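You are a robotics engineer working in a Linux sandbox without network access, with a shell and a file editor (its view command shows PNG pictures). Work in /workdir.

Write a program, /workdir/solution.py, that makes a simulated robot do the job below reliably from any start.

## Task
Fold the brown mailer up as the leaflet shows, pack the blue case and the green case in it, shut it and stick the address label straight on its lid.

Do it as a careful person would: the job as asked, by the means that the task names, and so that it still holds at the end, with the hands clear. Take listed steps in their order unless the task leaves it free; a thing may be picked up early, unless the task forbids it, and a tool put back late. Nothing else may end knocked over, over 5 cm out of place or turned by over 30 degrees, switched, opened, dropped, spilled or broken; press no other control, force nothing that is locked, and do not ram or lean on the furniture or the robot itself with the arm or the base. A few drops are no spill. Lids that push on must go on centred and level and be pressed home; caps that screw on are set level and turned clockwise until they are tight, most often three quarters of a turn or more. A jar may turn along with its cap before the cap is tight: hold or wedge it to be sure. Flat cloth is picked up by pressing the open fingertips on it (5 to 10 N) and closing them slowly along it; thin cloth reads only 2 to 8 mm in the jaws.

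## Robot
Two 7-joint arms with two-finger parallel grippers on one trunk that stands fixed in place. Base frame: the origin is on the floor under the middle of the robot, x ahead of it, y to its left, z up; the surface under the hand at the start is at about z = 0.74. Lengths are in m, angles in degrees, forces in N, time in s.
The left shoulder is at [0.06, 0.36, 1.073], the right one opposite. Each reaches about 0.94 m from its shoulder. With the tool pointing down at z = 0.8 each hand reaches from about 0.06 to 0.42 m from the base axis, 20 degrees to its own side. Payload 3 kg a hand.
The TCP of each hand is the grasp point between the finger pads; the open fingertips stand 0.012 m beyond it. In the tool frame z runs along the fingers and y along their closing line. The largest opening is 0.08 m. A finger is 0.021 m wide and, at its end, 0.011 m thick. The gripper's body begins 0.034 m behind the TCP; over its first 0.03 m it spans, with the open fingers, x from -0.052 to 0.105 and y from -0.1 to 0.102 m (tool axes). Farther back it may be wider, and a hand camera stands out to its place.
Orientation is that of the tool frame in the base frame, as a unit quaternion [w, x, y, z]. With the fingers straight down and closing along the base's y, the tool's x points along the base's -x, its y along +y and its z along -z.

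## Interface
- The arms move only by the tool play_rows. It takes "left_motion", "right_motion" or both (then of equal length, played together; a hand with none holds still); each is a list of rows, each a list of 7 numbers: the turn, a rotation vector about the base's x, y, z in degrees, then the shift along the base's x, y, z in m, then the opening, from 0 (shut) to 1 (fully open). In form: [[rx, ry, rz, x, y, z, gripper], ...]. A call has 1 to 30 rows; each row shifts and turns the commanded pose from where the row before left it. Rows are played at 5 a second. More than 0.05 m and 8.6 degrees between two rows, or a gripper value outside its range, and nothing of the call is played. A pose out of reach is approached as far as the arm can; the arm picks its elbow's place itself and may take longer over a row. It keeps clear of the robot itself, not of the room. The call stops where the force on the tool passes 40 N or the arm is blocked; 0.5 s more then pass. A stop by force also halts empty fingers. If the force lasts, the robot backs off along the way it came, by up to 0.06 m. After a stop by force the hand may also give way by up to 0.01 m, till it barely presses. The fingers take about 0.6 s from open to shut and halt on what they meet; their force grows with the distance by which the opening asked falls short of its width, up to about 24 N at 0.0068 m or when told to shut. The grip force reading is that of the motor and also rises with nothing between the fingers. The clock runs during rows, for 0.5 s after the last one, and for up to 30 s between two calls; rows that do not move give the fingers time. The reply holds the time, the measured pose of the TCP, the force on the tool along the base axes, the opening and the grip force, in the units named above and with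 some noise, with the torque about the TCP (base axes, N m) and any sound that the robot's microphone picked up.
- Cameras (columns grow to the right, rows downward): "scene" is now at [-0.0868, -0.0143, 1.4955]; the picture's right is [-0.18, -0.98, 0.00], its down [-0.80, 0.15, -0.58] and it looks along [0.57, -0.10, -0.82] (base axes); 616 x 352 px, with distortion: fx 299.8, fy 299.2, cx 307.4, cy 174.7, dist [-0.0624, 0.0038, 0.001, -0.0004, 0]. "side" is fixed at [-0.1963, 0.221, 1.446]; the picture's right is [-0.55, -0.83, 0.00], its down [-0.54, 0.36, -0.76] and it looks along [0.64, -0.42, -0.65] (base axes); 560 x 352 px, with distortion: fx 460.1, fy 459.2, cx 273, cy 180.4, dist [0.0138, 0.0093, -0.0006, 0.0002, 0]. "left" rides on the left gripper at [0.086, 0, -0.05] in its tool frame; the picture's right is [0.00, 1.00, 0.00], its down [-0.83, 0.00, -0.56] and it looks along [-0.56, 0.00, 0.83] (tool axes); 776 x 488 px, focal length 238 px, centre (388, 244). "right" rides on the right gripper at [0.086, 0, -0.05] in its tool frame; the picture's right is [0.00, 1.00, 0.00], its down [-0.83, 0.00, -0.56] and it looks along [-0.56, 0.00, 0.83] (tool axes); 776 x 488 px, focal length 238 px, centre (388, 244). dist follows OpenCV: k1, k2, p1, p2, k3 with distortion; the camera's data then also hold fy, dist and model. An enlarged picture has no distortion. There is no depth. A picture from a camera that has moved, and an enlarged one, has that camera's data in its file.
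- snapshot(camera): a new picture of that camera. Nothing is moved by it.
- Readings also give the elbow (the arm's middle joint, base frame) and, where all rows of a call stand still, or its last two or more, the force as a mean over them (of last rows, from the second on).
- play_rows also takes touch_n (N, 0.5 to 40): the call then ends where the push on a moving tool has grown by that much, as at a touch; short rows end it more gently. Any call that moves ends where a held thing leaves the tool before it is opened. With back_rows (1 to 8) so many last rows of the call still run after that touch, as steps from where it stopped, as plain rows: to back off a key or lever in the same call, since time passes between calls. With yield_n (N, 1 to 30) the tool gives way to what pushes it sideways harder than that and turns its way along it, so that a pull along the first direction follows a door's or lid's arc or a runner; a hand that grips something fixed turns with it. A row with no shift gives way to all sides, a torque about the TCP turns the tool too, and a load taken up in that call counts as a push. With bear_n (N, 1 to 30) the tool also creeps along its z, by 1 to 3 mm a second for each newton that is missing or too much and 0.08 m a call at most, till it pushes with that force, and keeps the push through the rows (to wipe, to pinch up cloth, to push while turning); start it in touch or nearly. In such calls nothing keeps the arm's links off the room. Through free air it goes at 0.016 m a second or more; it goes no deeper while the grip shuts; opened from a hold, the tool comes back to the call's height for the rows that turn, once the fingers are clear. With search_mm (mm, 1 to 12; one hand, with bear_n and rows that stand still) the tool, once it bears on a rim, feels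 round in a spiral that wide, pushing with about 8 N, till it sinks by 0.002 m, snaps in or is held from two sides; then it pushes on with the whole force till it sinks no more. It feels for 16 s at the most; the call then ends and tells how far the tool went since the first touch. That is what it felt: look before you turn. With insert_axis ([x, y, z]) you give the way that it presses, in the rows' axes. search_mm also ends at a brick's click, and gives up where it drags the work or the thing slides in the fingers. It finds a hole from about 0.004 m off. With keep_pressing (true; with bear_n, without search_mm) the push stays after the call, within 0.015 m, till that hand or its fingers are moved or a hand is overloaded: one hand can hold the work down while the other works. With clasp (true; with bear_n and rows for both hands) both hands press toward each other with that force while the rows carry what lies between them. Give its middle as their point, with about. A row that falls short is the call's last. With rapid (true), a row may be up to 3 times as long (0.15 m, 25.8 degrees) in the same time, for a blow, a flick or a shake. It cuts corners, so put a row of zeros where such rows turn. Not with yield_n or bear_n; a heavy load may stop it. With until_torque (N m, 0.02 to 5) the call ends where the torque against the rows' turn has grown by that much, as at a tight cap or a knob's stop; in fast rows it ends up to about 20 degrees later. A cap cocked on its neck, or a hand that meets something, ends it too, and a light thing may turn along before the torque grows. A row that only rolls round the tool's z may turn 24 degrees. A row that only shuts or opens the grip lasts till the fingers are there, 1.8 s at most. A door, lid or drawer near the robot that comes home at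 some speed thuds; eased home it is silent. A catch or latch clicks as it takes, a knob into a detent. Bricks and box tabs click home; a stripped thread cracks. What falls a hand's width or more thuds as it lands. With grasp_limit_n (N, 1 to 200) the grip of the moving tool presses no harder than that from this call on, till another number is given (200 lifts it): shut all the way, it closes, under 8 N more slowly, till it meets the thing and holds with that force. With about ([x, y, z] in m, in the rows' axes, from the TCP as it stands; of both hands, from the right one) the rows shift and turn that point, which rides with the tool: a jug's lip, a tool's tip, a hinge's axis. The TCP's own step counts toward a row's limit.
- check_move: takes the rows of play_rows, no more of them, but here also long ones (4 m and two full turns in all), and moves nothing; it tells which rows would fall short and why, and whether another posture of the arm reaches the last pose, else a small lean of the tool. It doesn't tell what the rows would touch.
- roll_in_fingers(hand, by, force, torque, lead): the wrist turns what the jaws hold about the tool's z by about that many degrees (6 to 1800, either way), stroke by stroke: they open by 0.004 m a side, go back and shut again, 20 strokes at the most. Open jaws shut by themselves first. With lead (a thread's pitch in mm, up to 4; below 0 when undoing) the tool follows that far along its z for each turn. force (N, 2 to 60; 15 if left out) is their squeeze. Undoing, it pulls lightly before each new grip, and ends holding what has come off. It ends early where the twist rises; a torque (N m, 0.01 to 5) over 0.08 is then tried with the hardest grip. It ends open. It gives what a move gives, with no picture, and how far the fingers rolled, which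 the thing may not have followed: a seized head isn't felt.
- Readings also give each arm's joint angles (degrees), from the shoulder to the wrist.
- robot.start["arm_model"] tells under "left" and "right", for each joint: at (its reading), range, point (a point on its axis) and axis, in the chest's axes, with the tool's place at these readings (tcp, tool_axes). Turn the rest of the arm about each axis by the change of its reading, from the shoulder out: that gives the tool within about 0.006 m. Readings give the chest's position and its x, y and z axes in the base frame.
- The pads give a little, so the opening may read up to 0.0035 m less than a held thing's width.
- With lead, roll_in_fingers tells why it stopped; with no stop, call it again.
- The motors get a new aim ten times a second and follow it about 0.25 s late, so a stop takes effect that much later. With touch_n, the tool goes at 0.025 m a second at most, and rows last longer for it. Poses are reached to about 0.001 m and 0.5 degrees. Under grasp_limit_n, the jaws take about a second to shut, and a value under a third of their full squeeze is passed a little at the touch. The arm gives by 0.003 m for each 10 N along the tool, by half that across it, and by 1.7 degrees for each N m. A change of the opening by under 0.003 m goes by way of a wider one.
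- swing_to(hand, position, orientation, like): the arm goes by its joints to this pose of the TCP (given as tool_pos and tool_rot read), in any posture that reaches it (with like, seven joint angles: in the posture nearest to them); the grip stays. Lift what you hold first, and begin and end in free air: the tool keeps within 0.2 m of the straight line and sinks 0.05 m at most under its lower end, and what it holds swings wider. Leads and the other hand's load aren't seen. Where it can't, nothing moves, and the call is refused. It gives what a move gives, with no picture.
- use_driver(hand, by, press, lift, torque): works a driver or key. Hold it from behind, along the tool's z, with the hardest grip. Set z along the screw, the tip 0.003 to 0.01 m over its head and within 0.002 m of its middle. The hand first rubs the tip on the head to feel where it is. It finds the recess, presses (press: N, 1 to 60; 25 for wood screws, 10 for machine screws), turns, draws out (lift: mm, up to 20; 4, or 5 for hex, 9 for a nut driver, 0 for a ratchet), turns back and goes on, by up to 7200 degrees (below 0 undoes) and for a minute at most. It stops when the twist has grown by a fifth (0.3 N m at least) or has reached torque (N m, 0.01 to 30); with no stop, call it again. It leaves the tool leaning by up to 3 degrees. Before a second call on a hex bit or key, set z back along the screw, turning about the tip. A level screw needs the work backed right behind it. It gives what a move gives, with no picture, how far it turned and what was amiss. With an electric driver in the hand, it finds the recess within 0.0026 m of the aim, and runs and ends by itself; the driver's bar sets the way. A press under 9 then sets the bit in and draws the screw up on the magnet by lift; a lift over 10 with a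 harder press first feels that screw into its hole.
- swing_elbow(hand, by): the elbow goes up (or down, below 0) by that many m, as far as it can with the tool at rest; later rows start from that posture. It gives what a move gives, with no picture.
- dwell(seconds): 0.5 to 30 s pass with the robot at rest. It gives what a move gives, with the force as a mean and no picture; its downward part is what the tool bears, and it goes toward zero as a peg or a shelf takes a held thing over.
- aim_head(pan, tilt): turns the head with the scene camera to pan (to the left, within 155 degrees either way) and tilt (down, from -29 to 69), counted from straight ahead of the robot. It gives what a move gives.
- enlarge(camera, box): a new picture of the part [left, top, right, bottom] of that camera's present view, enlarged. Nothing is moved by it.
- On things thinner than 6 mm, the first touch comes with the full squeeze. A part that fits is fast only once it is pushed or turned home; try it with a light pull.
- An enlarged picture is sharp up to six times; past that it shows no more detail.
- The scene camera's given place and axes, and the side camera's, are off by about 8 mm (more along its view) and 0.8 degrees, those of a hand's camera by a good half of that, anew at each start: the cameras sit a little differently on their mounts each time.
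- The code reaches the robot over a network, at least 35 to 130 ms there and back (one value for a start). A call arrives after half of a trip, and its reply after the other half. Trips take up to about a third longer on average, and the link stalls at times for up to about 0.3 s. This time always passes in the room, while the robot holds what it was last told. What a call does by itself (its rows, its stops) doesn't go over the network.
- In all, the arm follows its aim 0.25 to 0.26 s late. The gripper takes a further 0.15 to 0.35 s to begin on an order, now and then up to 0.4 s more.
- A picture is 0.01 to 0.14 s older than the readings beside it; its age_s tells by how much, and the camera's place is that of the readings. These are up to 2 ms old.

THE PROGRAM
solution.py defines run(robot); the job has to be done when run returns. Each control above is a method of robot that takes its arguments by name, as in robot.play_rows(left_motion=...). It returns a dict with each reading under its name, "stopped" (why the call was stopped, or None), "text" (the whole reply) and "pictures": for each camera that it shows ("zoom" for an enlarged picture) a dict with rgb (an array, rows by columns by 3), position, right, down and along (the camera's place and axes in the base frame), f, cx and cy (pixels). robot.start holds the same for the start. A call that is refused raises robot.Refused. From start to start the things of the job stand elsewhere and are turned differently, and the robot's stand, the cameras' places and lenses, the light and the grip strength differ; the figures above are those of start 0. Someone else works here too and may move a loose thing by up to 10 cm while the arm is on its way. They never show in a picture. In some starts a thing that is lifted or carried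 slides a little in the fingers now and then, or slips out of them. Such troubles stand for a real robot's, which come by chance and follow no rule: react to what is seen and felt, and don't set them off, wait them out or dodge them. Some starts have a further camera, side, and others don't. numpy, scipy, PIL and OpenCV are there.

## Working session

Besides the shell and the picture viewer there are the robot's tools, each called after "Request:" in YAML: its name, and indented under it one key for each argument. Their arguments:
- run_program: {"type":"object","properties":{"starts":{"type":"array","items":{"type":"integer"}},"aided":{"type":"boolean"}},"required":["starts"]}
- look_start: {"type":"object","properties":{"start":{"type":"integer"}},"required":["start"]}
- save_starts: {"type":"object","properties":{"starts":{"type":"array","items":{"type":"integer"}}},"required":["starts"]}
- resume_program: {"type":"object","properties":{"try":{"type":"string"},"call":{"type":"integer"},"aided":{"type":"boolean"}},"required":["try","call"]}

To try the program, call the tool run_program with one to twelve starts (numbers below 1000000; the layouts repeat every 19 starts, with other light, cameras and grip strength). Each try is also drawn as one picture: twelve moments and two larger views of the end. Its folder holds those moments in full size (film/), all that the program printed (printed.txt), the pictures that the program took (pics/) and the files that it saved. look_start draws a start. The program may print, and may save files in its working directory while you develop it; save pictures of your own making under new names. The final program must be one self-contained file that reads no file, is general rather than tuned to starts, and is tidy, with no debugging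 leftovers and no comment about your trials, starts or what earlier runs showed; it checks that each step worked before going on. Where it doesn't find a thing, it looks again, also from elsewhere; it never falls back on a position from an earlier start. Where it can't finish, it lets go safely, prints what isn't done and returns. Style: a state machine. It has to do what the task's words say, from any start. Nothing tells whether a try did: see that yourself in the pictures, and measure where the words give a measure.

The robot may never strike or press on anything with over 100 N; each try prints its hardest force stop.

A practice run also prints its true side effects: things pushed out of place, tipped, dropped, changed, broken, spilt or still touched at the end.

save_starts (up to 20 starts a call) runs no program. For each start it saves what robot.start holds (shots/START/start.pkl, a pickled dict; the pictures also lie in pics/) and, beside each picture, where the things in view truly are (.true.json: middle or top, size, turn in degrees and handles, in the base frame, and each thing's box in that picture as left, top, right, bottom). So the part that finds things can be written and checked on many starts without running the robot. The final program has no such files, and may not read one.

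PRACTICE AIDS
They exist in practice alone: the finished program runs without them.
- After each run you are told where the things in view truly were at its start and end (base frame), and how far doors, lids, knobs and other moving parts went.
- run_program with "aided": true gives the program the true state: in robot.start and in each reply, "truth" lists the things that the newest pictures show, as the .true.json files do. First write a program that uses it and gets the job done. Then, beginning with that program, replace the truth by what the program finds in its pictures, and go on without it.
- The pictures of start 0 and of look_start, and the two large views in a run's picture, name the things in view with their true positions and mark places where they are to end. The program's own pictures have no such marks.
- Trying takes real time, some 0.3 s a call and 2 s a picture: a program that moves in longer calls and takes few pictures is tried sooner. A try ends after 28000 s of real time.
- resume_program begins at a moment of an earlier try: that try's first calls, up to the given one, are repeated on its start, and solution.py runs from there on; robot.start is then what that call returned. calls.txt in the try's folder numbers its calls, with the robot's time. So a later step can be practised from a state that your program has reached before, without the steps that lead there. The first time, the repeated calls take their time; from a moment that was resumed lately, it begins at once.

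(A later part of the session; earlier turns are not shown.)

```bash
cd /workdir/dev; cat core.py kin.py
```

```text
import re
from dataclasses import dataclass

import cv2
import numpy as np
from scipy.optimize import least_squares
from scipy.spatial.transform import Rotation

MM = 1e-3
UP = np.array([0.0, 0.0, 1.0])
HANDS = ("left", "right")
FULL_OPENING = 80.0
TIP = 12.0      # mm from the TCP to the fingertips
GIVE = 0.3      # mm by which the arm gives for each newton along the tool
FINGER = 11.0   # mm, thickness of a fingertip


class Trouble(Exception):
    """A step did not go as it should."""


# ---------------------------------------------------------------- geometry

def vec(*values):
    return np.array(values, float)


def unit(v):
    return np.asarray(v, float) / np.linalg.norm(v)


def cos(degrees):
    return np.cos(np.radians(degrees))


def sin(degrees):
    return np.sin(np.radians(degrees))


def wrap(degrees, period=360):
    return (degrees + period / 2) % period - period / 2


def turn(axis, degrees):
    return Rotation.from_rotvec(unit(axis) * degrees, degrees=True).as_matrix()


def turn_between(start, end):
    return Rotation.from_matrix(end @ start.T).as_rotvec(degrees=True)


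@dataclass
class Pose:
    """A hand: its TCP (m), its axes and its opening (mm)."""
    p: np.ndarray
    R: np.ndarray
    width: float

    def shifted(self, by):
        return Pose(self.p + by, self.R, self.width)

    def raised(self, mm):
        return self.shifted(UP * mm * MM)

    def backed(self, mm):
        return self.shifted(-self.R[:, 2] * mm * MM)

    def opened(self, width):
        return Pose(self.p, self.R, width)

    def turned(self, axis, degrees, about):
        R = turn(axis, degrees)
        return Pose(about + R @ (self.p - about), R @ self.R, self.width)


@dataclass
class Site:
    """Axes on the table, in mm. With side = -1, x is mirrored, so one path serves both ends of the mailer."""
    origin: np.ndarray
    yaw: float
    side: int = 1

    def facing(self, side):
        return Site(self.origin, self.yaw, side)

    def vector(self, v):
        return turn(UP, self.yaw) @ (np.asarray(v, float) * [self.side, 1, 1])

    def point(self, at):
        return self.origin + self.vector(at) * MM

    def components(self, v):
        return (turn(UP, self.yaw).T @ v) * [self.side, 1, 1]

    def local(self, p):
        return self.components(p - self.origin) / MM

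    def grip(self, at, along, camera, width, toward=None, by=0.0):
        """The pose with the fingers along `along` and the fingertips' middle at `at`.

        With `toward`, it is the point `by` mm to that side on the closing line that lies at `at`.
        """
        z = unit(self.vector(along))
        y = unit(np.cross(z, self.vector(camera)))
        p = self.point(at) - z * TIP * MM
        if toward is not None:
            p = p - y * np.sign(y @ self.vector(toward)) * by * MM
        return Pose(p, np.column_stack([np.cross(y, z), y, z]), width)


DOWN, FRONT, BACK, INWARD, OUTWARD = vec(0, 0, -1), vec(0, -1, 0), vec(0, 1, 0), vec(-1, 0, 0), vec(1, 0, 0)


def leaning(toward, degrees):
    """The fingers' direction for a hand that leans over to that side."""
    return DOWN * cos(degrees) - unit(toward) * sin(degrees)


def hand_at(side):
    return "right" if side > 0 else "left"


# ---------------------------------------------------------------- motion

class Hands:
    """Plays paths of poses and keeps track of what each hand was last told."""

    def __init__(self, robot):
        self.robot = robot
        self.reply = robot.start if "left_tool_pos" in robot.start else robot.dwell(seconds=0.5)
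        self.aim = {hand: self.measured(hand) for hand in HANDS}
        self.arms = {hand: Arm(hand, robot.start["arm_model"][hand], self.reply) for hand in HANDS}
        self.heard = ""

    def measured(self, hand):
        w, x, y, z = self.reply[hand + "_tool_rot"]
        return Pose(np.array(self.reply[hand + "_tool_pos"]), Rotation.from_quat([x, y, z, w]).as_matrix(),
                    self.width(hand))

    def width(self, hand):
        return float(np.clip(self.reply[hand + "_gripper_width"] / MM, 0, FULL_OPENING))

    def force(self, hand):
        return np.array(self.reply[hand + "_force"])

    def torque(self, hand):
        return np.array(self.reply[hand + "_ft_torque"])

    def joints(self, hand):
        return np.radians(self.reply[hand + "_joint angles"])

    def take_over(self, hand):
        self.aim[hand] = self.measured(hand).opened(self.aim[hand].width)

    def steps(self, paths, step, swing):
        """Cuts the hands' paths into equally many steps of at most `step` mm and `swing` degrees."""
        poses = {hand: [self.aim[hand]] for hand in paths}
        for goals in zip(*paths.values()):
            legs = [(done, done[-1], goal, turn_between(done[-1].R, goal.R)) for done, goal in zip(poses.values(), goals)]
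            size = max(max(np.linalg.norm(goal.p - last.p) / MM / step, np.linalg.norm(spin) / swing) for _, last, goal, spin in legs)
            count = max(1, int(np.ceil(size - 1e-6)))
            for done, last, goal, spin in legs:
                done += [Pose(last.p + (goal.p - last.p) * part, Rotation.from_rotvec(spin * part, degrees=True).as_matrix() @ last.R, goal.width)
                         for part in np.arange(1, count + 1) / count]
        return poses

    def play(self, paths, step=45, swing=8, rest=0, patience=4, **options):
        """Plays the hands' paths together. Returns why they were stopped, or None.

        Card that shifts in the fingers stops a call as if it had been dropped; `patience` is how often to go on then.
        """
        poses = {hand: path + path[-1:] * rest for hand, path in self.steps(paths, step, swing).items()}
        for first in range(0, len(next(iter(poses.values()))) - 1, 30):
            parts = {hand: path[first:first + 31] for hand, path in poses.items()}
            rows = {hand + "_motion": [np.r_[turn_between(a.R, b.R), b.p - a.p, np.clip(b.width / FULL_OPENING, 0, 1)].tolist()
                                       for a, b in zip(part, part[1:])] for hand, part in parts.items()}
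            self.reply = self.robot.play_rows(**rows, **options)
            self.heard += self.reply["text"]
            for hand, part in parts.items():
                self.aim[hand] = part[-1].shifted(self.aim[hand].p - part[0].p)
            stopped = self.reply["stopped"]
            if stopped or "out of reach" in self.reply["text"]:
                for hand in HANDS:
                    self.take_over(hand)
                row = re.search(r"in row (\d+)", stopped or "")
                if row and "left the tool" in stopped and patience:
                    print('LEFT TOOL row',first+int(row[1]))
                    return self.play({hand: path[first + int(row[1]):] for hand, path in poses.items()}, patience=patience - 1, **options)
                return stopped or "out of reach"
            for hand in paths if "bear_n" in options else ():
                aim = self.aim[hand]
                axis = vec(*options.get("insert_axis", aim.R[:, 2]))
                crept = (self.measured(hand).p - aim.p - GIVE * MM * self.force(hand)) @ axis
                self.aim[hand] = aim.shifted(axis * crept)
        return None

    def move_both(self, paths, **options):
        """Plays paths that have to run to their end."""
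        stopped = self.play(paths, **options)
        if stopped:
            raise Trouble(f"the {' and '.join(paths)} hand was stopped: {stopped}")

    def move(self, hand, *path, **options):
        self.move_both({hand: path}, **options)

    def bear(self, hand, newtons, rest=3, **options):
        self.move(hand, self.aim[hand], rest=rest, bear_n=newtons, **options)

    def swing(self, hand, pose):
        """Goes to a pose by the joints, into a posture with the elbow up."""
        arm, other = self.arms[hand], HANDS[hand == "left"]
        aside = vec(0, 0.07 if hand == "left" else -0.07, 0)
        for steps in range(4):
            goal = pose.shifted(aside * steps)
            cost, angles = arm.posture(goal)
            if np.isinf(cost):
                raise Trouble(f"the {hand} hand cannot reach its place")

            def clear(start):
                return min(arm.gap(q, self.arms[other], self.joints(other)) for q in np.linspace(start, angles, 12)) > 50 - 8 * steps

            if not clear(angles):
                continue
            if not clear(self.joints(hand)):
                print('STRAIGHT',hand,steps); self.move(hand, Pose(goal.p, self.aim[hand].R, self.aim[hand].width))
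            if clear(self.joints(hand)):
                break
        else:
            raise Trouble(f"the {other} arm is in the way")
        steps and print('ASIDE',hand,steps)
        x, y, z, w = Rotation.from_matrix(goal.R).as_quat()
        self.reply = self.robot.swing_to(hand=hand, position=goal.p.tolist(), orientation=[w, x, y, z],
                                         like=np.degrees(angles).tolist())
        self.aim[hand] = goal.opened(self.aim[hand].width)
        if self.reply["stopped"]:
            self.take_over(hand)
            raise Trouble(f"the {hand} hand was stopped: {self.reply['stopped']}")
        if steps:
            self.move(hand, pose)


class Arm:
    """Kinematics of one arm, used to choose postures with the elbow up and the joints off their limits."""

    EASY = np.radians([0, 0, 25, 110, 0, 70, -45])

    def __init__(self, hand, model, reply):
        self.bulge = 1 if hand == "right" else -1
        chest, axes = np.array(reply["chest position"]), np.array(reply["chest axes"]).T
        self.at = np.radians(model["at"])
        self.low, self.high = np.radians(model["range"]).T
        self.points = chest + np.array(model["point"]) @ axes.T
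        self.axes = np.array([unit(axes @ axis) for axis in model["axis"]])
        self.tcp = chest + axes @ model["tcp"]
        self.tool = Rotation.from_matrix(axes @ np.array(model["tool_axes"]).T).as_matrix()

    def chain(self, q):
        """The joints' points and axes, the TCP and the tool's axes at these angles."""
        R, shift, points, axes = np.eye(3), np.zeros(3), [], []
        for point, axis, step in zip(self.points, self.axes, Rotation.from_rotvec(self.axes * (q - self.at)[:, None]).as_matrix()):
            points.append(R @ point + shift)
            axes.append(R @ axis)
            shift = shift + R @ (point - step @ point)
            R = R @ step
        return np.array(points), np.array(axes), R @ self.tcp + shift, R @ self.tool

    def solve(self, pose, seed):
        """Returns (cost, joint angles) of a comfortable posture near `seed`; the cost is infinite out of reach."""
        weights = np.diag([0.15, 0.1, 0.6, 0, 0.25, 0.1, 0.15])
        margin = np.radians(25)

        def residuals(q):
            points, _, tcp, R = self.chain(q)
            crowded = np.maximum(0, margin - np.minimum(q - self.low, self.high - q))
            return np.r_[(tcp - pose.p) * 300, np.radians(turn_between(pose.R, R)) * 60, weights @ (q - self.EASY), 3 * crowded]

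        def slopes(q):
            points, axes, tcp, _ = self.chain(q)
            crowded = 1.0 * (self.high - q < margin) - 1.0 * (q - self.low < margin)
            return np.vstack([np.cross(axes, tcp - points).T * 300, axes.T * 60, weights, 3 * np.diag(crowded)])

        fit = least_squares(residuals, np.clip(seed, self.low + 0.02, self.high - 0.02), slopes,
                            bounds=(self.low + 0.01, self.high - 0.01), max_nfev=60, ftol=1e-4)
        return (fit.cost if np.linalg.norm(fit.fun[:6]) < 0.5 else np.inf), fit.x

    def balls(self, q):
        """Spheres (centres, radii) that cover the arm from its elbow to its hand."""
        points, axes, tcp, R = self.chain(q)
        wrist = points[5] - axes[5] * ((points[5] - points[4]) @ axes[5])
        forearm = axes[4] * np.sign(axes[4] @ (wrist - points[3]))
        bulge = axes[5] * self.bulge
        links = [(points[3] - 0.06 * axes[3], points[3] + 0.06 * axes[3], 0.06), (wrist - 0.33 * forearm, wrist - 0.2 * forearm, 0.06),
                 (wrist - 0.2 * forearm + 0.07 * bulge, wrist + 0.085 * bulge, 0.045), (wrist + 0.06 * bulge, wrist, 0.052),
                 (wrist, tcp + R @ (0, 0, -0.21), 0.052), (tcp + R @ (0, 0, -0.25), tcp + R @ (0, 0, -0.13), 0.045),
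                 (tcp + R @ (0, -0.078, -0.07), tcp + R @ (0, 0.078, -0.07), 0.035), (tcp + R @ (-0.038, 0, -0.065), tcp + R @ (0.095, 0, -0.067), 0.02)]
        return np.vstack([np.linspace(a, b, 7) for a, b, _ in links]), np.repeat([radius for _, _, radius in links], 7)

    def gap(self, q, other, other_q):
        """The least distance to the other arm, in mm."""
        (centres, radii), (others, other_radii) = self.balls(q), other.balls(other_q)
        return (np.linalg.norm(centres[:, None] - others, axis=2) - radii[:, None] - other_radii).min() / MM

    def posture(self, pose):
        seeds = (np.radians([20, 20, 0, 110, 0, 55, roll]) for roll in (-140, -45, 60))
        return min((self.solve(pose, seed) for seed in seeds), key=lambda found: found[0])
```

```bash
cd /workdir/dev; cat fold.py
```

```text
# ---------------------------------------------------------------- the blank (mm; x along the base, y toward the lid)

CARD = 3.0
HINGE_Z = CARD / 2
WALL_Y = 45.6        # front and back creases
WALL = 58.0          # height of the walls
RIM_Z = WALL + CARD
EAR_X = 80.0
SIDE_X = 83.2        # creases of the outer side walls
FLAP_X = 204.5       # ends of the side flaps
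INNER_X = 76.5       # the inner walls, once rolled in
LID = 87.6
WING_X = 72.0
TUCK_Y = WALL_Y + WALL + LID
TUCK = 50.8
MIDDLE = (0, 30, 0)  # the flat blank needs least room when it turns about this point
BITE = 22.0          # how far the fingers reach past a flap's edge
CRUISE = 240.0       # height of the fingertips on the way


@dataclass
class Flap:
    """A flap of the flat blank: a point of its crease, where it points and its length."""
    name: str
    crease: np.ndarray
    outward: np.ndarray
    length: float

    def at(self, out, up):
        return self.crease + self.outward * out + UP * up

    def rim(self, angle, radius=None):
        """A point of the flap's outer face, as (out, up), with the flap bent up by that angle."""
        radius = radius or self.length
        return radius * cos(angle) + HINGE_Z * sin(angle), HINGE_Z + radius * sin(angle) - HINGE_Z * cos(angle)


FRONT_WALL = Flap("front wall", vec(60, -WALL_Y, 0), FRONT, WALL)
TUCK_FLAP = Flap("tuck flap", vec(8, TUCK_Y, 0), BACK, TUCK)
SIDE_FLAP = Flap("side flap", vec(FLAP_X - 60, 0, 0), OUTWARD, 63)


class Folder:
    """The folding moves. A site's side tells at which end of the mailer, and with which hand, a move is made."""

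    def __init__(self, hands):
        self.hands = hands
        self.cruise = CRUISE

    def travel(self, site, pose, height=0):
        """Up, over and down to a pose."""
        hands, hand = self.hands, hand_at(site.side)
        start, level = hands.aim[hand], site.origin[2] + (max(height, self.cruise) + TIP) * MM
        if start.p[2] < level - MM or start.width != pose.width:
            hands.move(hand, start.shifted(UP * max(0.0, level - start.p[2])), start.shifted(UP * max(0.0, level - start.p[2])).opened(pose.width))
        above = pose.shifted(UP * max(0.0, level - pose.p[2]))
        hands.swing(hand, above); note('travel', hand)
        hands.move(hand, pose)

    def land(self, hand, pose):
        """Comes down to just over a pose and feels for the surface."""
        self.hands.move(hand, pose.raised(3), step=4, rest=2)
        self.hands.bear(hand, 4, rest=5, insert_axis=DOWN.tolist())

    def press(self, hand, pose, newtons):
        self.land(hand, pose)
        self.hands.bear(hand, newtons / 2, rest=2, insert_axis=DOWN.tolist())
        self.hands.bear(hand, newtons, rest=4, insert_axis=DOWN.tolist(), keep_pressing=True); note('hold', hand)

    def hold_flap(self, site):
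        """Pins the blank down with two fingertips on a side flap."""
        pose = site.grip((138, 0, CARD + 4.4), leaning(OUTWARD, 30), OUTWARD, 64)
        self.travel(site, pose.raised(18), 110)
        self.press(hand_at(site.side), pose, 24)

    def hold_base(self, site):
        """Pins the flat blank down with two fingertips on its base."""
        pose = site.grip((70, 50, CARD + 4.4), leaning(OUTWARD, 30), OUTWARD, 76)
        self.travel(site, pose.raised(18), 110)
        self.press(hand_at(site.side), pose, 26)

    def hold_wall(self, site):
        """Pins the box down with two fingertips on a finished side wall."""
        self.hold_rim(site, site.grip((66, -6, RIM_Z + 7), leaning(OUTWARD, 70) * cos(9) + BACK * sin(9), leaning(OUTWARD, 160), 46))

    def hold_corner(self, site):
        """Pins the box down at the front end of a side wall, clear of the lid's wing."""
        self.hold_rim(site, site.grip((69, -34, RIM_Z + 8), leaning(OUTWARD, 74), UP, 0))

    def hold_rim(self, site, pose):
        self.travel(site, pose.raised(15).backed(40), 130)
        self.hands.move(hand_at(site.side), pose.raised(15))
        self.press(hand_at(site.side), pose, 24)

    def let_go(self, site):
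        hand = hand_at(site.side)
        pose = self.hands.aim[hand].raised(20)
        self.hands.move(hand, pose, pose.backed(50))

    def drag(self, site, places, shift, by, newtons=8, pace=3):
        """Presses shut fingertips on the flat blank at these places, and shifts and turns them about its middle."""
        hands, middle = self.hands, site.point(MIDDLE)
        poses = {hand: Site(middle + place, 0).grip((0, 0, CARD), DOWN, vec(0, 1 if hand == "left" else -1, 0), 0) for hand, place in places.items()}
        for hand, pose in poses.items():
            if np.linalg.norm(turn_between(hands.aim[hand].R, pose.R)) > 5:
                self.travel(site.facing(1 if hand == "right" else -1), pose.raised(40).shifted(pose.R[:, 0] * 60 * MM), 120)
        hands.move_both({hand: [pose.raised(40), pose.raised(16)] for hand, pose in poses.items()})
        hands.move_both({hand: [pose.raised(3)] for hand, pose in poses.items()}, step=4, rest=2)
        hands.move_both({hand: [hands.aim[hand]] for hand in places}, rest=5, bear_n=4)
        paths = {hand: [hands.aim[hand].shifted(shift * part + turn(UP, by * part) @ place - place) for part in np.linspace(0, 1, 9)] for hand, place in places.items()}
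        stopped = hands.play(paths, step=pace, bear_n=newtons); [note('dragged', hand) for hand in places]; stopped and print(stopped[:70])
        hands.move_both({hand: [hands.aim[hand].raised(40)] for hand in places})

    def raise_flap(self, site, flap, camera, newtons):
        """Stands a flat flap up by its edge with one pad, so that it stays half raised."""
        hands, hand = self.hands, hand_at(site.side)
        inward, length = site.vector(-flap.outward), flap.length
        pose = site.grip(flap.at(length + 7, 1), leaning(flap.outward, 3.6), camera, 74, flap.outward, 37)
        self.travel(site, pose.raised(17), 110)
        self.land(hand, pose)
        push = dict(bear_n=newtons, insert_axis=inward.tolist())
        hands.move(hand, hands.aim[hand].raised(GIVE * hands.force(hand)[2] + 0.5), rest=1)
        for _ in range(4):
            before = hands.measured(hand).p
            hands.bear(hand, 3.5, rest=6, insert_axis=inward.tolist()); note('feel', hand)
            if (hands.measured(hand).p - before) @ inward < 1.2 * MM:
                break
        hands.bear(hand, 4, insert_axis=DOWN.tolist())
        hands.move(hand, hands.aim[hand], rest=4, **push); note('met', hand)
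        start = hands.aim[hand]

        def arc(angle, beyond=0.0):
            radius = length + beyond
            return start.raised(radius * sin(angle)).shifted(inward * (length - radius * cos(angle)) * MM)

        hands.move(hand, *[arc(angle) for angle in (0.5, 1.2, 2.2, 3.5, 5, 7, 9, 11, 13, 16)], **push); note('lifted', hand, 'now')
        if (hands.aim[hand].p - start.p) @ inward > 9 * MM:
            raise Trouble(f"the {flap.name} slipped off the finger")
        hands.move(hand, *[arc(*stage) for stage in ((22, 0), (30, -0.5), (38, -1), (46, -1.5), (54, -2), (62, -2), (72, -2.5), (86, -3))], step=6); note('86', hand, 'now')
        hands.move(hand, arc(70, 2), arc(55, 10), arc(55, 10).raised(15), step=20)

    def pinch_upright(self, site, flap, camera):
        """Stands a creased flap up with one pad, against the other hand's hold, and pinches it."""
        hands, hand = self.hands, hand_at(site.side)
        length = flap.length

        def pad(out, up, width=60):
            return site.grip(flap.at(out, up + 1.5), leaning(OUTWARD, 10), camera, width, flap.outward, width / 2)

        self.travel(site, pad(length + 6, 20), 90)
        hands.move(hand, pad(length + 6, 4), pad(length - 2, 4), step=5); note('pad', hand)
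        hands.move(hand, *[pad(length * cos(a) - 1, length * sin(a) - low) for a, low in ((26, 14), (34, 14), (42, 14), (50, 15), (60, 18))], step=5); note('60', hand)
        hands.move(hand, *[pad(out, length - BITE, width) for out, width in ((17, 52), (13, 44), (9, 36), (6, 28), (4, 20), (3, 12), (1, 2))], step=6)
        hands.move(hand, hands.aim[hand].opened(0), rest=1); note('pinch', hand, 'now')
        if not 0.5 < hands.width(hand) < 5:
            raise Trouble(f"the {flap.name} is not between the fingers")

    def fold_back_wall(self, site):
        """Pinches the tuck and draws lid and wall far over the base, so that the wall springs back upright."""
        hands, hand = self.hands, hand_at(site.side)

        def drawn(angle, radius=WALL + LID + 1):
            lean = np.interp(angle, [70, 155], [0, LEAN])
            reach = TUCK - BITE - HINGE_Z
            return site.grip((TUCK_FLAP.crease[0], WALL_Y + radius * cos(angle) - reach * sin(lean), HINGE_Z + radius * sin(angle) + reach * cos(lean)),
                             turn(OUTWARD, lean) @ leaning(OUTWARD, 10), OUTWARD, 0)

        self.pinch_upright(site, TUCK_FLAP, OUTWARD)
        hands.move(hand, *[drawn(a) for a in range(10, 91, 10)], step=20); note('90', hand)
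        hands.move(hand, *[drawn(a) for a in (100, 110, 120, 130, 140, 150, 158)], step=20, rest=2); note('over', hand)
        hands.move(hand, *[drawn(a, WALL + LID) for a in (140, 120, 100, 84)], step=30)
        hands.move(hand, hands.aim[hand].opened(40), rest=1)
        hands.move(hand, hands.aim[hand].raised(45))

    def fold_front_wall(self, site):
        """Pushes the half-raised front wall far over the base, so that it springs back upright."""
        hands, hand = self.hands, hand_at(site.side)
        flap = FRONT_WALL

        def pad(out, up):
            return site.grip((32, -WALL_Y - 9 - out, up), leaning(FRONT, 8), FRONT, 10)

        def tip(angle, radius):
            return pad(*flap.rim(angle, radius))

        self.travel(site, pad(62, 22), 90)
        hands.move(hand, pad(58, 10), pad(50, 13), pad(44, 21), pad(36, 28), pad(26, 35), pad(14, 40), tip(90, 42), step=8); note('90', hand)
        hands.move(hand, *[tip(a, r) for a, r in ((105, 42), (120, 42), (135, 41), (143, 40), (149, 39))], step=8, rest=2); note('over', hand)
        hands.bear(hand, 15, insert_axis=DOWN.tolist()); note('15N', hand); hands.bear(hand, 26, rest=5, insert_axis=DOWN.tolist()); note('26N', hand, 'now')
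        hands.move(hand, *[tip(a, 43) for a in (135, 120, 100, 80)], pad(16, 66), step=20)

    def fold_ear(self, site, end):
        """Sweeps an ear round with one finger, then squeezes it against its wall. `end` is 1 at the back, -1 at the front."""
        hands, hand = self.hands, hand_at(site.side)
        along, wall = leaning(OUTWARD, 67), WALL_Y + 6

        def finger(x, y):
            return site.grip((EAR_X + x, end * (wall + y), 36), along, UP, 46, (0, -end, 0), (46 + FINGER) / 2)

        def jaws(x, y, width):
            return site.grip((EAR_X + x, end * (wall + y), 36), along, UP, width)

        start = finger(33, 32)
        if np.linalg.norm(turn_between(hands.aim[hand].R, start.R)) > 5:
            self.travel(site, start.backed(45), 130)
        hands.move(hand, start.backed(45), start)
        hands.move(hand, *[finger(x, y) for x, y in EAR], step=7); note('swept', hand)
        hands.move(hand, *[jaws(-15, y, width) for y, width in ((6, 32), (1, 22), (-2, 14), (-3, 9))], rest=4); note('squeezed', hand)
        hands.move(hand, *[jaws(x, y, width) for x, y, width in ((-15, -6, 26), (-13, -10, 42), (-6, -12, 52), (10, -12, 52))], step=6)
        hands.move(hand, hands.aim[hand].backed(65))

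    def roll_side(self, site):
        """Rolls a half-raised side flap over the ears with one finger and squeezes its two walls together."""
        hands, hand = self.hands, hand_at(site.side)

        def finger(x, z, width, lean):
            return site.grip((x, -6, z), leaning(OUTWARD, lean), FRONT, width, INWARD, width / 2 + FINGER)

        def behind(outer, bend, width, lean):
            """The inner finger behind the inner wall, 16 mm from its edge."""
            inner = outer + bend
            edge = vec(SIDE_X, HINGE_Z) + HINGE_Z * vec(sin(inner), -cos(inner))
            edge += sum(length * vec(cos(a), sin(a)) for length, a in ((WALL, outer), (6.7, outer + bend / 2), (59.5, inner)))
            return finger(*edge - 16 * vec(cos(inner), sin(inner)), width, lean)

        def jaws(x, z, width):
            return site.grip((x, -6, z), DOWN, FRONT, width)

        start = len(hands.heard)
        hands.move(hand, finger(214, 75, 0, 17), finger(214, 25, 0, 17), step=25)
        hands.move(hand, *[finger(x, z, 0, 17) for x, z in ((212, 13), (199, 13), (193, 19), (186, 27), (177, 34), (166, 40))], step=8); note('behind', hand, 'now')
        hands.move(hand, *[behind(*stage) for stage in ((6, 66, 0, 22), (18, 66, 0, 22), (30, 66, 0, 22), (40, 68, 20, 25), (52, 72, 50, 25), (65, 78, 74, 26))], step=12); note('up', hand, 'now')
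        hands.move(hand, *[behind(*stage) for stage in ((75, 82, 76, 27), (82, 86, 74, 28), (85, 89, 64, 28), (87, 92, 55, 27), (88, 95, 50, 25))], step=7); note('flat', hand, 'now')
        hands.move(hand, *[finger(x, z, w, lean) for x, z, w, lean in ((33, 50, 46, 19), (33, 40, 44, 12), (32, 30, 44, 5), (32, 23, 44, 0))], step=5); note('down', hand, 'now')
        hands.move(hand, *[jaws(x, 23, width) for x, width in ((68, 38), (72, 31), (75, 24), (78, 17), (79, 13), (80, 0))], rest=1); note('shut', hand, 'now')
        for newtons in (14, 20, 24, 24):
            hands.move(hand, jaws(80, 20, 14), rest=1)
            hands.bear(hand, 6, rest=4)
            hands.bear(hand, newtons, rest=4); note('palm', hand)
            hands.move(hand, hands.aim[hand].opened(9.5), rest=2, patience=1)
            hands.move(hand, hands.aim[hand].opened(14), rest=1)
            hands.bear(hand, 23, rest=6); note('seated', hand)
            if "click" in hands.heard[start:]:
                break
        hands.move(hand, jaws(80, 23, 15), jaws(76, 23, 36), rest=1); note('opened', hand, 'now')
        hands.move(hand, jaws(66, 30, 60), jaws(62, 55, 70), jaws(62, 80, 70), step=10)

    def square_wall(self, site, end):
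        """Pushes the front or back wall upright, so that its ear catches under the rolled side wall."""
        hands, hand = self.hands, hand_at(site.side)

        def finger(y):
            return site.grip((68, end * (WALL_Y + HINGE_Z + y), 36), leaning(OUTWARD, 67), UP, 60, (0, -end, 0), 30 + FINGER)

        if np.linalg.norm(turn_between(hands.aim[hand].R, finger(0).R)) > 5:
            self.travel(site, finger(28).backed(75), 130)
        hands.move(hand, finger(28).backed(75), finger(28)); note('beside', hand)
        hands.move(hand, finger(14), finger(8), step=5, rest=1); note('near', hand, 'now')
        hands.move(hand, finger(2), step=3, rest=2); note('pushed', hand, 'now')
        hands.move(hand, finger(28), finger(28).backed(75))

    def fold_wing(self, site, crease, slope):
        """Sweeps a wing of the lid round with one finger, then squeezes it flat on the lid."""
        hands, hand = self.hands, hand_at(site.side)
        along, rest = leaning(OUTWARD, 67), crease[0] + 50 * cos(slope)

        def finger(x, y):
            return site.grip((WING_X + x, y, 104), along, UP, 56, FRONT, (56 + FINGER) / 2)

        def jaws(x, y, width):
            return site.grip((WING_X + x, y, 104), along, UP, width)

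        start = finger(38, rest + 24)
        self.travel(site, start.backed(45), 170)
        hands.move(hand, start)
        hands.move(hand, finger(38, 50), *[finger(x, y) for x, y in WING[:3]], step=9); note('pushed', hand, 'now')
        hands.move(hand, *[finger(x, y) for x, y in WING[3:]], step=7); note('swept', hand, 'now')
        hands.move(hand, *[jaws(-26, y, width) for y, width in ((50, 42), (47, 28), (45, 14), (45, 0))], rest=3); note('squeezed', hand, 'now')
        hands.move(hand, *[jaws(x, y, width) for x, y, width in ((-26, 42, 26), (-22, 38, 48), (-10, 32, 70), (10, 32, 76))], step=6)
        hands.move(hand, hands.aim[hand].backed(65))

    def lower_case(self, site, level):
        """Takes the held case into the box; the hand's body nudges the lid back."""
        hands, hand = self.hands, hand_at(site.side)

        def jaws(y, z, width=0):
            return site.grip((26, y, z), DOWN, OUTWARD, width)

        hands.move(hand, jaws(-52, 130), jaws(-52, 76), step=25, patience=0); note('before', hand)
        hands.move(hand, jaws(-2, 72), jaws(-1, 60), step=10, patience=0); note('nudged', hand, 'now')
        hands.move(hand, jaws(0, level), step=6, patience=0); note('lowered', hand, 'now')
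        hands.move(hand, jaws(0, level, 59), rest=2); note('released', hand, 'now')
        hands.move(hand, jaws(-1, 72, 59), jaws(-52, 80, 59), jaws(-52, 130, 59), step=20)

    def crease_tuck(self, site, slope):
        """Pinches the tuck of the open lid and bends it forward about its crease."""
        hands, hand = self.hands, hand_at(site.side)

        def jaws(slope, lean, width=0):
            reach = TUCK - BITE
            return site.grip((36, WALL_Y + (WALL + LID) * cos(slope) - reach * sin(lean), HINGE_Z + (WALL + LID) * sin(slope) + reach * cos(lean)),
                             leaning(FRONT, lean), OUTWARD, width)

        self.travel(site, jaws(slope, 0, 80).raised(50))
        hands.move(hand, jaws(slope, 0, 80), step=20)
        hands.move(hand, jaws(slope, 0), rest=1); note('pinch', hand, 'now')
        if not 0.5 < hands.width(hand) < 5:
            raise Trouble("the tuck flap is not between the fingers")
        taut = dict(bear_n=3, insert_axis=site.vector((0, cos(62), sin(62))).tolist())
        hands.move(hand, *[jaws(at, lean) for at, lean in zip(np.linspace(slope, 56, 10), np.linspace(0, 66, 10))], swing=4, **taut); note('bent', hand, 'now')
        hands.move(hand, jaws(64, 48), jaws(74, 40), jaws(78, 38)); note('back', hand, 'now')
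        hands.move(hand, jaws(78, 38, 36), rest=1)
        hands.move(hand, hands.aim[hand].backed(45))

    def roof(self, site, back, lid, tuck, lean=None, rear=False):
        """The pose with one fingertip on the lid and one on the tuck; `back` and `lid` are the slopes of back wall and lid.

        With `lean`, only one of them touches.
        """
        def along(angle):
            return vec(0, cos(angle), sin(angle))

        ridge = vec(36, WALL_Y, HINGE_Z) + WALL * along(back) + LID * along(lid)
        behind = ridge - REAR * along(lid) + HINGE_Z * along(lid - 90)
        before = ridge + REACH * along(lid + tuck) + HINGE_Z * along(lid + tuck - 90)
        if lean is not None:
            return site.grip(behind if rear else before, leaning(FRONT, lean), OUTWARD, 52, BACK if rear else FRONT, 26)
        return site.grip((behind + before) / 2, np.cross(behind - before, OUTWARD), OUTWARD, np.linalg.norm(behind - before))

    def tip_lid(self, site, back, lid, tuck):
        """Pushes the lid forward by its tuck and bends the tuck in, till both lie between the fingertips."""
        hands, hand = self.hands, hand_at(site.side)
        start = self.roof(site, back, lid - 8, tuck, -25)
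        hands.move(hand, hands.aim[hand].raised(45).opened(52), start.raised(45), start.raised(8))
        hands.move(hand, *[self.roof(site, back, *stage) for stage in ((lid - 2, tuck, -25), (back + LAM - 8, tuck + 8, -25), (back + LAM - 2, tuck + 18, -22))], step=7); note('tipped', hand, 'now')
        hands.move(hand, *[self.roof(site, back, back + LAM, *stage) for stage in ((76, -16), (87, -8), (97, 0), (107, 4))], step=5, swing=4); note('bent', hand, 'now')
        hands.move(hand, self.roof(site, back, back + LAM, 110), self.roof(site, back, back + LAM + 3, ROOF), rest=2); note('roof', hand, 'now')

    def tuck_in(self, site, back):
        """Takes the lid down till the tuck is behind the front wall, then presses it home."""
        hands, hand = self.hands, hand_at(site.side)
        hands.move(hand, *[self.roof(site, back, lid, ROOF) for lid in np.linspace(back + LAM + 3, 144, 8)], step=5, swing=3); note('146', hand, 'now')
        hands.move(hand, *[self.roof(site, back, lid, ROOF) for lid in (150, 155)], step=4, swing=3); note('in', hand, 'now')
        hands.move(hand, *[self.roof(site, back, lid, 90, lean, True) for lid, lean in ((158, 30), (162, 18), (168, 3), (173, -6), (178, -12))], step=4, swing=3); note('178', hand, 'now')
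        hands.bear(hand, 8, rest=8, insert_axis=DOWN.tolist()); note('home', hand, 'now')
        hands.move(hand, hands.aim[hand].raised(15), step=4)
        hands.move(hand, hands.aim[hand].raised(60))
WING=((38,30),(37,12),(33,0),(22,-4),(8,-2),(-8,4),(-19,14),(-26,22))
EAR=((33,12),(32,2),(29,-6),(23,-13),(15,-18),(6,-19),(-4,-18),(-15,-15))
LEAN=10
ROOF=126
REACH=33
REAR=28
LAM=28
```

```bash
cd /workdir/dev; cat dbg.py pipe.py e30.py e27.py mk.sh pr.sh
```

```text
np.set_printoptions(precision=1,suppress=True,linewidth=220)
class D: pass
def short(n): return {'lid':'lid','tuck flap':'tuck'}.get(n[13:],''.join(w[0] for w in n[13:].split()))
def truth(cam=None):
    R=D.H.robot
    if type(R).__name__=='Mock': T=R.truth()
    else:
        T=D.H.reply.get('truth') or []
        if cam: T=R.snapshot(camera=cam).get('truth') or []
    for t in T: D.T[t['name']+(str(round(t['centre'][1],1)) if t['name']=='case' else '')]=t
    return T
def locate(cam='scene'):
    T={t['name']:t for t in truth(cam)}; t=T.get('brown mailer') or D.T['brown mailer']; c=vec(*t['centre']); yaw=t['yaw']
    for k in('outer wall','inner wall'):
        if 'brown mailer left '+k in T and 'brown mailer right '+k in T and 'pivot' in T['brown mailer left '+k] and not t.get('exact'):
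            d=vec(*T['brown mailer right '+k]['pivot'])-T['brown mailer left '+k]['pivot']; yaw=(yaw+np.degrees(np.arctan2(d[1],d[0])))/2
    D.S=Site(vec(c[0],c[1],.74),yaw); return D.S
def note(what,hand=None,look=False):
    H=D.H; S=D.S; s='%-8s t=%.0f'%(what,H.reply['clock'])
    if hand:
        m=H.measured(hand); s+=' %s p%s e%s F%s T%s w%.1f'%(hand[0],S.local(m.p),S.components(m.p-H.aim[hand].p)*1000,S.components(H.force(hand)),S.components(H.torque(hand))*100,H.width(hand))
        if what=='travel': s+=' q%s elbow%s'%(np.round(H.reply[hand+'_joint angles']).astype(int),np.round(np.array(H.reply.get(hand+'_elbow',0))*100))
    snd=[l for l in H.heard[getattr(D,'n',0):].split('\n') if 'sound' in l or 'click' in l or 'left the' in l]; D.n=len(H.heard)
    if type(H.robot).__name__=='Mock':
        if look: H.robot.log(what)
        return
    print(s,snd or '',end='' if look else '\n')
    if look:
        if look is True and D.pics: zoom()
        T=truth(look if look in HANDS else hand if (D.cam or look=='now') and hand else None)
        if look is True and D.pics: T=T+D.Z
        T=T+[dict(name='brown mailer B W',now=bw_of(t,T)) for t in T if t['name'].endswith('back ear') and t['now']>80 and any(u['name']=='brown mailer' for u in T)][:1]
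        print(' |',' '.join('%s=%.0f'%kv for kv in {short(t['name']):t['now'] for t in T if 'now' in t and abs(t['now'])>1}.items()),*['@%s %.0f %.0f'%(S.local(vec(*t['centre'])).round(),wrap(t['yaw']-S.yaw),t['tilt']) for t in T if t['name']=='brown mailer'][-1:])
def zoom(P=None,size=.2,cam='scene'):
    if type(D.H.robot).__name__=='Mock': return
    R=D.H.robot; c=D.cams.get(cam) or D.cams.setdefault(cam,R.snapshot(camera=cam)['pictures'][cam])
    d=(D.S.point((0,20,40)) if P is None else P)-c['position']; z=d@c['along']; u=c['f']*(d@c['right'])/z+c['cx']; v=c['f']*(d@c['down'])/z+c['cy']
    Hh,W=c['rgb'].shape[:2]; w=c['f']*size/z; h=w*Hh/W
    D.Z=R.enlarge(camera=cam,box=[int(max(0,u-w)),int(max(0,v-h)),int(min(W,u+w)),int(min(Hh,v+h))]).get('truth') or []
MODEL={'left': {'at': [20.43, -3.72, 5.09, 125.94, 0.39, 57.77, 25.32], 'range': [[-164.0, 164.0], [-99.0, 99.0], [-164.0, 164.0], [6.0, 174.0], [-164.0, 164.0], [-33.0, 179.0], [-209.0, 119.0]], 'point': [[0.06, 0.36, 0.0], [0.06, 0.36, 0.0], [0.0408, 0.3672, 0.3153], [0.1151, 0.3317, 0.3207], [0.4483, 0.1735, 0.1856], [0.4483, 0.1735, 0.1856], [0.5278, 0.1359, 0.0786]], 'axis': [[0.0, 0.0, -1.0], [0.3491, 0.9371, 0.0], [0.0608, -0.0227, -0.9979], [0.4307, 0.9025, 0.0058], [-0.7647, 0.3615, 0.5334], [0.4274, 0.9041, 0.0], [0.0, 0.0, 1.0]], 'slides': [False, False, False, False, False, False, False], 'tcp': [0.5278, 0.1359, -0.0214], 'tool_axes': [[-1.0, -0.0003, 0.0], [-0.0003, 1.0, 0.0], [0.0, 0.0, -1.0]]}, 'right': {'at': [3.0, -0.87, 0.99, 130.07, 0.02, 50.8, 3.96], 'range': [[-164.0, 164.0], [-99.0, 99.0], [-164.0, 164.0], [6.0, 174.0], [-164.0, 164.0], [-33.0, 179.0], [-209.0, 119.0]], 'point': [[0.06, -0.36, 0.0], [0.06, -0.36, 0.0], [0.0552, -0.3603, 0.316], [0.1375, -0.3545, 0.3172], [0.4864, -0.3302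, 0.1385], [0.4864, -0.3302, 0.1385], [0.5742, -0.3241, 0.0315]], 'axis': [[0.0, 0.0, 1.0], [-0.0524, 0.9986, 0.0], [-0.0152, -0.0008, 0.9999], [-0.0696, 0.9976, -0.0003], [0.7731, 0.0538, -0.632], [-0.0694, 0.9976, 0.0], [0.0001, 0.0, -1.0]], 'slides': [False, False, False, False, False, False, False], 'tcp': [0.5742, -0.3241, -0.0685], 'tool_axes': [[-1.0, -0.0003, -0.0001], [-0.0003, 1.0, 0.0], [0.0001, 0.0, -1.0]]}}
def run(robot):
    robot.start.setdefault('arm_model',MODEL)
    D.T={}; D.cams={}; D.Z=[]; D.pics=True; D.cam=False; D.H=Hands(robot); D.F=Folder(D.H); locate('scene')
    try: main(D.H,D.F,D.S)
    except (Trouble,robot.Refused) as e:
        print('TROUBLE',e,[l[:200] for l in D.H.reply['text'].split('\n') if not l.startswith(('clock','left_','right_','chest','head'))]); note('trouble','left'); note('trouble','right',True)
def here(side=1): truth('right' if side>0 else 'left'); return locate('scene').facing(side)
def tries(H,f,side,*a,n=4):
    for k in range(n):
        try: return f(here(side),*a)
        except Trouble as e:
            print('RETRY',str(e)[:260]); h=hand_at(side)
            if k==n-1: raise
            H.move(h,H.aim[h].opened(max(H.aim[h].width,H.width(h)+6))); H.move(h,H.aim[h].raised(30))
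LEAN=10
def crease(H,F,flap,side=1,least=22):
    for k in range(7):
        try: tries(H,F.rock_flap,side,flap,OUTWARD,n=1)
        except Trouble: h=hand_at(side); H.move(h,H.aim[h].raised(25),grasp_limit_n=200)
        truth(hand_at(side)) if 'brown mailer '+flap.name not in D.T else 0
        if D.T.get('brown mailer '+flap.name,{}).get('now',0)>=least: return
def probe(hand,site):
    H=D.H; R=H.robot
    if not hasattr(R,'check_move') or getattr(D,'probed',None)==hand: return
    D.probed=hand; o=HANDS[hand=='left']; print('GAP now',H.arms[hand].gap(H.joints(hand),H.arms[o],H.joints(o)))
    try: print('PROBE',R.check_move(**{hand+'_motion':[[0,0,0,*(site.vector(INWARD)*.01),H.aim[hand].width/80]]*10})['text'][:500])
    except R.Refused as e: print('PROBE refused',str(e)[:400])
def bw_of(t,T):
    b=[u for u in T if u['name']=='brown mailer'][-1]; y=Site(vec(*b['centre']),b['yaw']).local(vec(*t['centre']))[1]
    th=np.linspace(-10,60,71); return 90-np.interp(y,45.6-20.5*cos(th)+29.6*sin(th),th)
LEAN=10
def ang(n): return D.T.get('brown mailer '+n,{}).get('now',0)
def hold(H,F,side,wall='flap'):
    h=hand_at(side)
    if getattr(D,'held',None)==(h,wall):
        if H.force(h)[2]>12: return
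        print('REHOLD',H.force(h)); H.move(h,H.aim[h].raised(25))
    getattr(F,'hold_'+wall)(here(side)); D.held=(h,wall)
def step(H,F,name,f,side,*a,wall='flap',ok=lambda:True,n=2,look='now'):
    h=hand_at(side)
    for k in range(n):
        hold(H,F,-side,wall)
        try:
            f(here(side),*a); note(name,h,look)
            if ok(): return
        except Trouble as e:
            print('RETRY',str(e)[:260]); H.move(h,H.aim[h].opened(max(H.aim[h].width,H.width(h)+6))); H.move(h,H.aim[h].backed(30))
    raise Trouble(name+' failed')
def side(H,F,s,wall):
    n='left' if s<0 else 'right'
    step(H,F,'RAISE',F.raise_flap,s,SIDE_FLAP,FRONT,4,wall=wall,n=3,ok=lambda:ang(n+' wall top')+ang(n+' inner wall')+ang(n+' outer wall')>18)
    step(H,F,'ROLL',F.roll_side,s,wall=wall,n=1,look=True)
def move_case(H,F,c,yaw,to,yaw2):
    S=Site(vec(*c,.74),wrap(yaw,180),-1); cam=S.components(vec(-1,1,0)); cam=vec(np.sign(cam[0]),0,0)
    p=S.grip((0,0,4),DOWN,cam,80); F.travel(S,p.raised(30),100); H.move('left',p,step=10); H.move('left',p.opened(0),rest=2); note('case','left')
    q=Site(vec(*to,.74),yaw2,-1).grip((0,0,5),DOWN,cam,0); H.move('left',p.opened(0).raised(35),q.raised(35),q.raised(15),patience=0,step=25); H.move('left',q,step=5); H.move('left',q.opened(80)); H.move('left',q.opened(80).raised(100))
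def arrange(H,F,goal,trials):
    for k in range(9):
        S=here(); d=goal.point(MIDDLE)-S.point(MIDDLE); a=wrap(goal.yaw-S.yaw); n,pace=trials[k%len(trials)]
        if np.linalg.norm(d)<.015 and abs(a)<5: break
        if np.linalg.norm(d)>.06: by=0; shift=d/.75; F.drag(S,{'right':-unit(d)*.03},shift,0,n,pace)
        else:
            by=np.clip(a/.75,-80,80); u=turn(UP,-by/2)@vec(0,.105,0); shift=d/.75
            F.drag(S,{'left':u,'right':-u},shift,by,n,pace)
        T=here(); print('DRAG',n,pace,'hand',shift*1000,by,'card',(T.point(MIDDLE)-S.point(MIDDLE))*1000,wrap(T.yaw-S.yaw),'t',H.reply['clock'])
def walls(H,F,S):
    step(H,F,'RAISE',F.raise_flap,1,FRONT_WALL,OUTWARD,7,wall='base',n=4,ok=lambda:ang('front wall')>24)
    F.let_go(S.facing(-1))
    step(H,F,'RAISE',F.raise_flap,1,TUCK_FLAP,OUTWARD,7,n=4,ok=lambda:ang('tuck flap')>18)
    step(H,F,'BACK',F.fold_back_wall,1)
    step(H,F,'FRONT',F.fold_front_wall,1)
    for end,n in((-1,'front'),(1,'back')): step(H,F,'EAR',F.fold_ear,1,end,ok=lambda:ang('right %s ear'%n)>60 or ang('right %s ear'%n)==0)
    F.let_go(S.facing(-1))
    for end,n in((-1,'front'),(1,'back')): step(H,F,'EAR',F.fold_ear,-1,end,ok=lambda:ang('left %s ear'%n)>60 or ang('left %s ear'%n)==0)
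    side(H,F,-1,'flap')
    F.let_go(S.facing(1))
    side(H,F,1,'wall')
    F.let_go(S.facing(-1)); note('END','right',True)
def shape(what='shape'):
    S=here(); Z={}
    for at in ((0,60,60),(0,80,165)):
        zoom(S.point(at),.035); Z.update({t['name']:t for t in D.Z})
    D.T.update(Z)
    print(what,'t=%.0f'%D.H.reply['clock'],' '.join('%s=%.0f'%(short(t['name']),t['now']) for t in Z.values() if 'now' in t),'site',S.origin*1000,'%.1f'%S.yaw)
    b=ang('back wall'); return b,b+ang('lid')
def wing(H,F,s):
    hold(H,F,-s,'wall'); b,l=shape()
    F.fold_wing(here(s),vec(WALL_Y+WALL*cos(b),HINGE_Z+WALL*sin(b)),l); shape('WING')
def pack(H,F,level):
    c=D.cases.pop(0)
    S=Site(vec(*c['centre'][:2],.74),wrap(c['yaw']+90,180)-90,-1)
    p=S.grip((22,0,6),DOWN,OUTWARD,80); F.travel(S,p.raised(30),230); H.move('left',p,step=10); H.move('left',p.opened(0),rest=2); note('case','left')
    B=here(-1); H.move('left',p.opened(0).raised(130),B.grip((130,-52,136),DOWN,OUTWARD,0),patience=0,step=25)
    F.lower_case(B,level); print([(B.local(vec(*t['centre'])),round(wrap(t['yaw']-B.yaw,180)),t['tilt']) for t in truth('left') if t['name']=='case']); shape('PACKED')
def guard(H,f,*a):
    try: f(*a); return True
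    except (Trouble,H.robot.Refused) as e:
        print('FAILED',f.__name__,str(e)[:300]); note('trouble','left'); note('trouble','right',True)
def close(H,F):
    hold(H,F,-1,'corner'); b,l=shape()
    F.crease_tuck(here(),np.degrees(np.arctan2(WALL*sin(b)+LID*sin(l),WALL*cos(b)+LID*cos(l)))); b,l=shape('CREASED')
    S=here(); F.tip_lid(S,b,l,ang('tuck flap')); F.let_go(S.facing(-1)); note('free','right',True); F.tuck_in(S,b); shape('CLOSED')
def main(H,F,S):
    D.cases=[dict(centre=[.669,.064],yaw=-111),dict(centre=[.734,.2],yaw=80)]
    H.move('right',H.aim['right'].raised(25)); hold(H,F,1); shape()
    for end in (1,-1): F.square_wall(here(-1),end); shape('SQUARED')
    F.let_go(S.facing(1)); hold(H,F,-1,'wall'); shape('HELD')
    side(H,F,1,'wall'); shape()
    wing(H,F,1); F.let_go(S.facing(-1))
    wing(H,F,-1); zoom()
    for level in (34,38):
        if not guard(H,pack,H,F,level): H.move('left',H.aim['left'].opened(60),H.aim['left'].opened(60).raised(100)); break
    zoom(); F.let_go(S.facing(1)); H.move('left',H.aim['left'].shifted(vec(0,.15,.05)))
    close(H,F); note('END','right',True)
def main(H,F,S):
    arrange(H,F,Site(vec(.465,-.11,.74),-90),[(8,3)])
    H.move_both({h:[H.aim[h].raised(60).shifted(vec(0,.1*s,0))] for h,s in(('left',1),('right',-1))})
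    walls(H,F,here())
#!/bin/bash
cd /workdir/dev; cat core.py kin.py fold.py dbg.py "$@" > ../solution.py
python /workdir/dev/stub.py
#!/bin/bash
d=$(ls -d /workdir/runs/${1:-*}* | tail -1); grep -v '^travel' $d/printed.txt | cut -c1-${2:-215}
```

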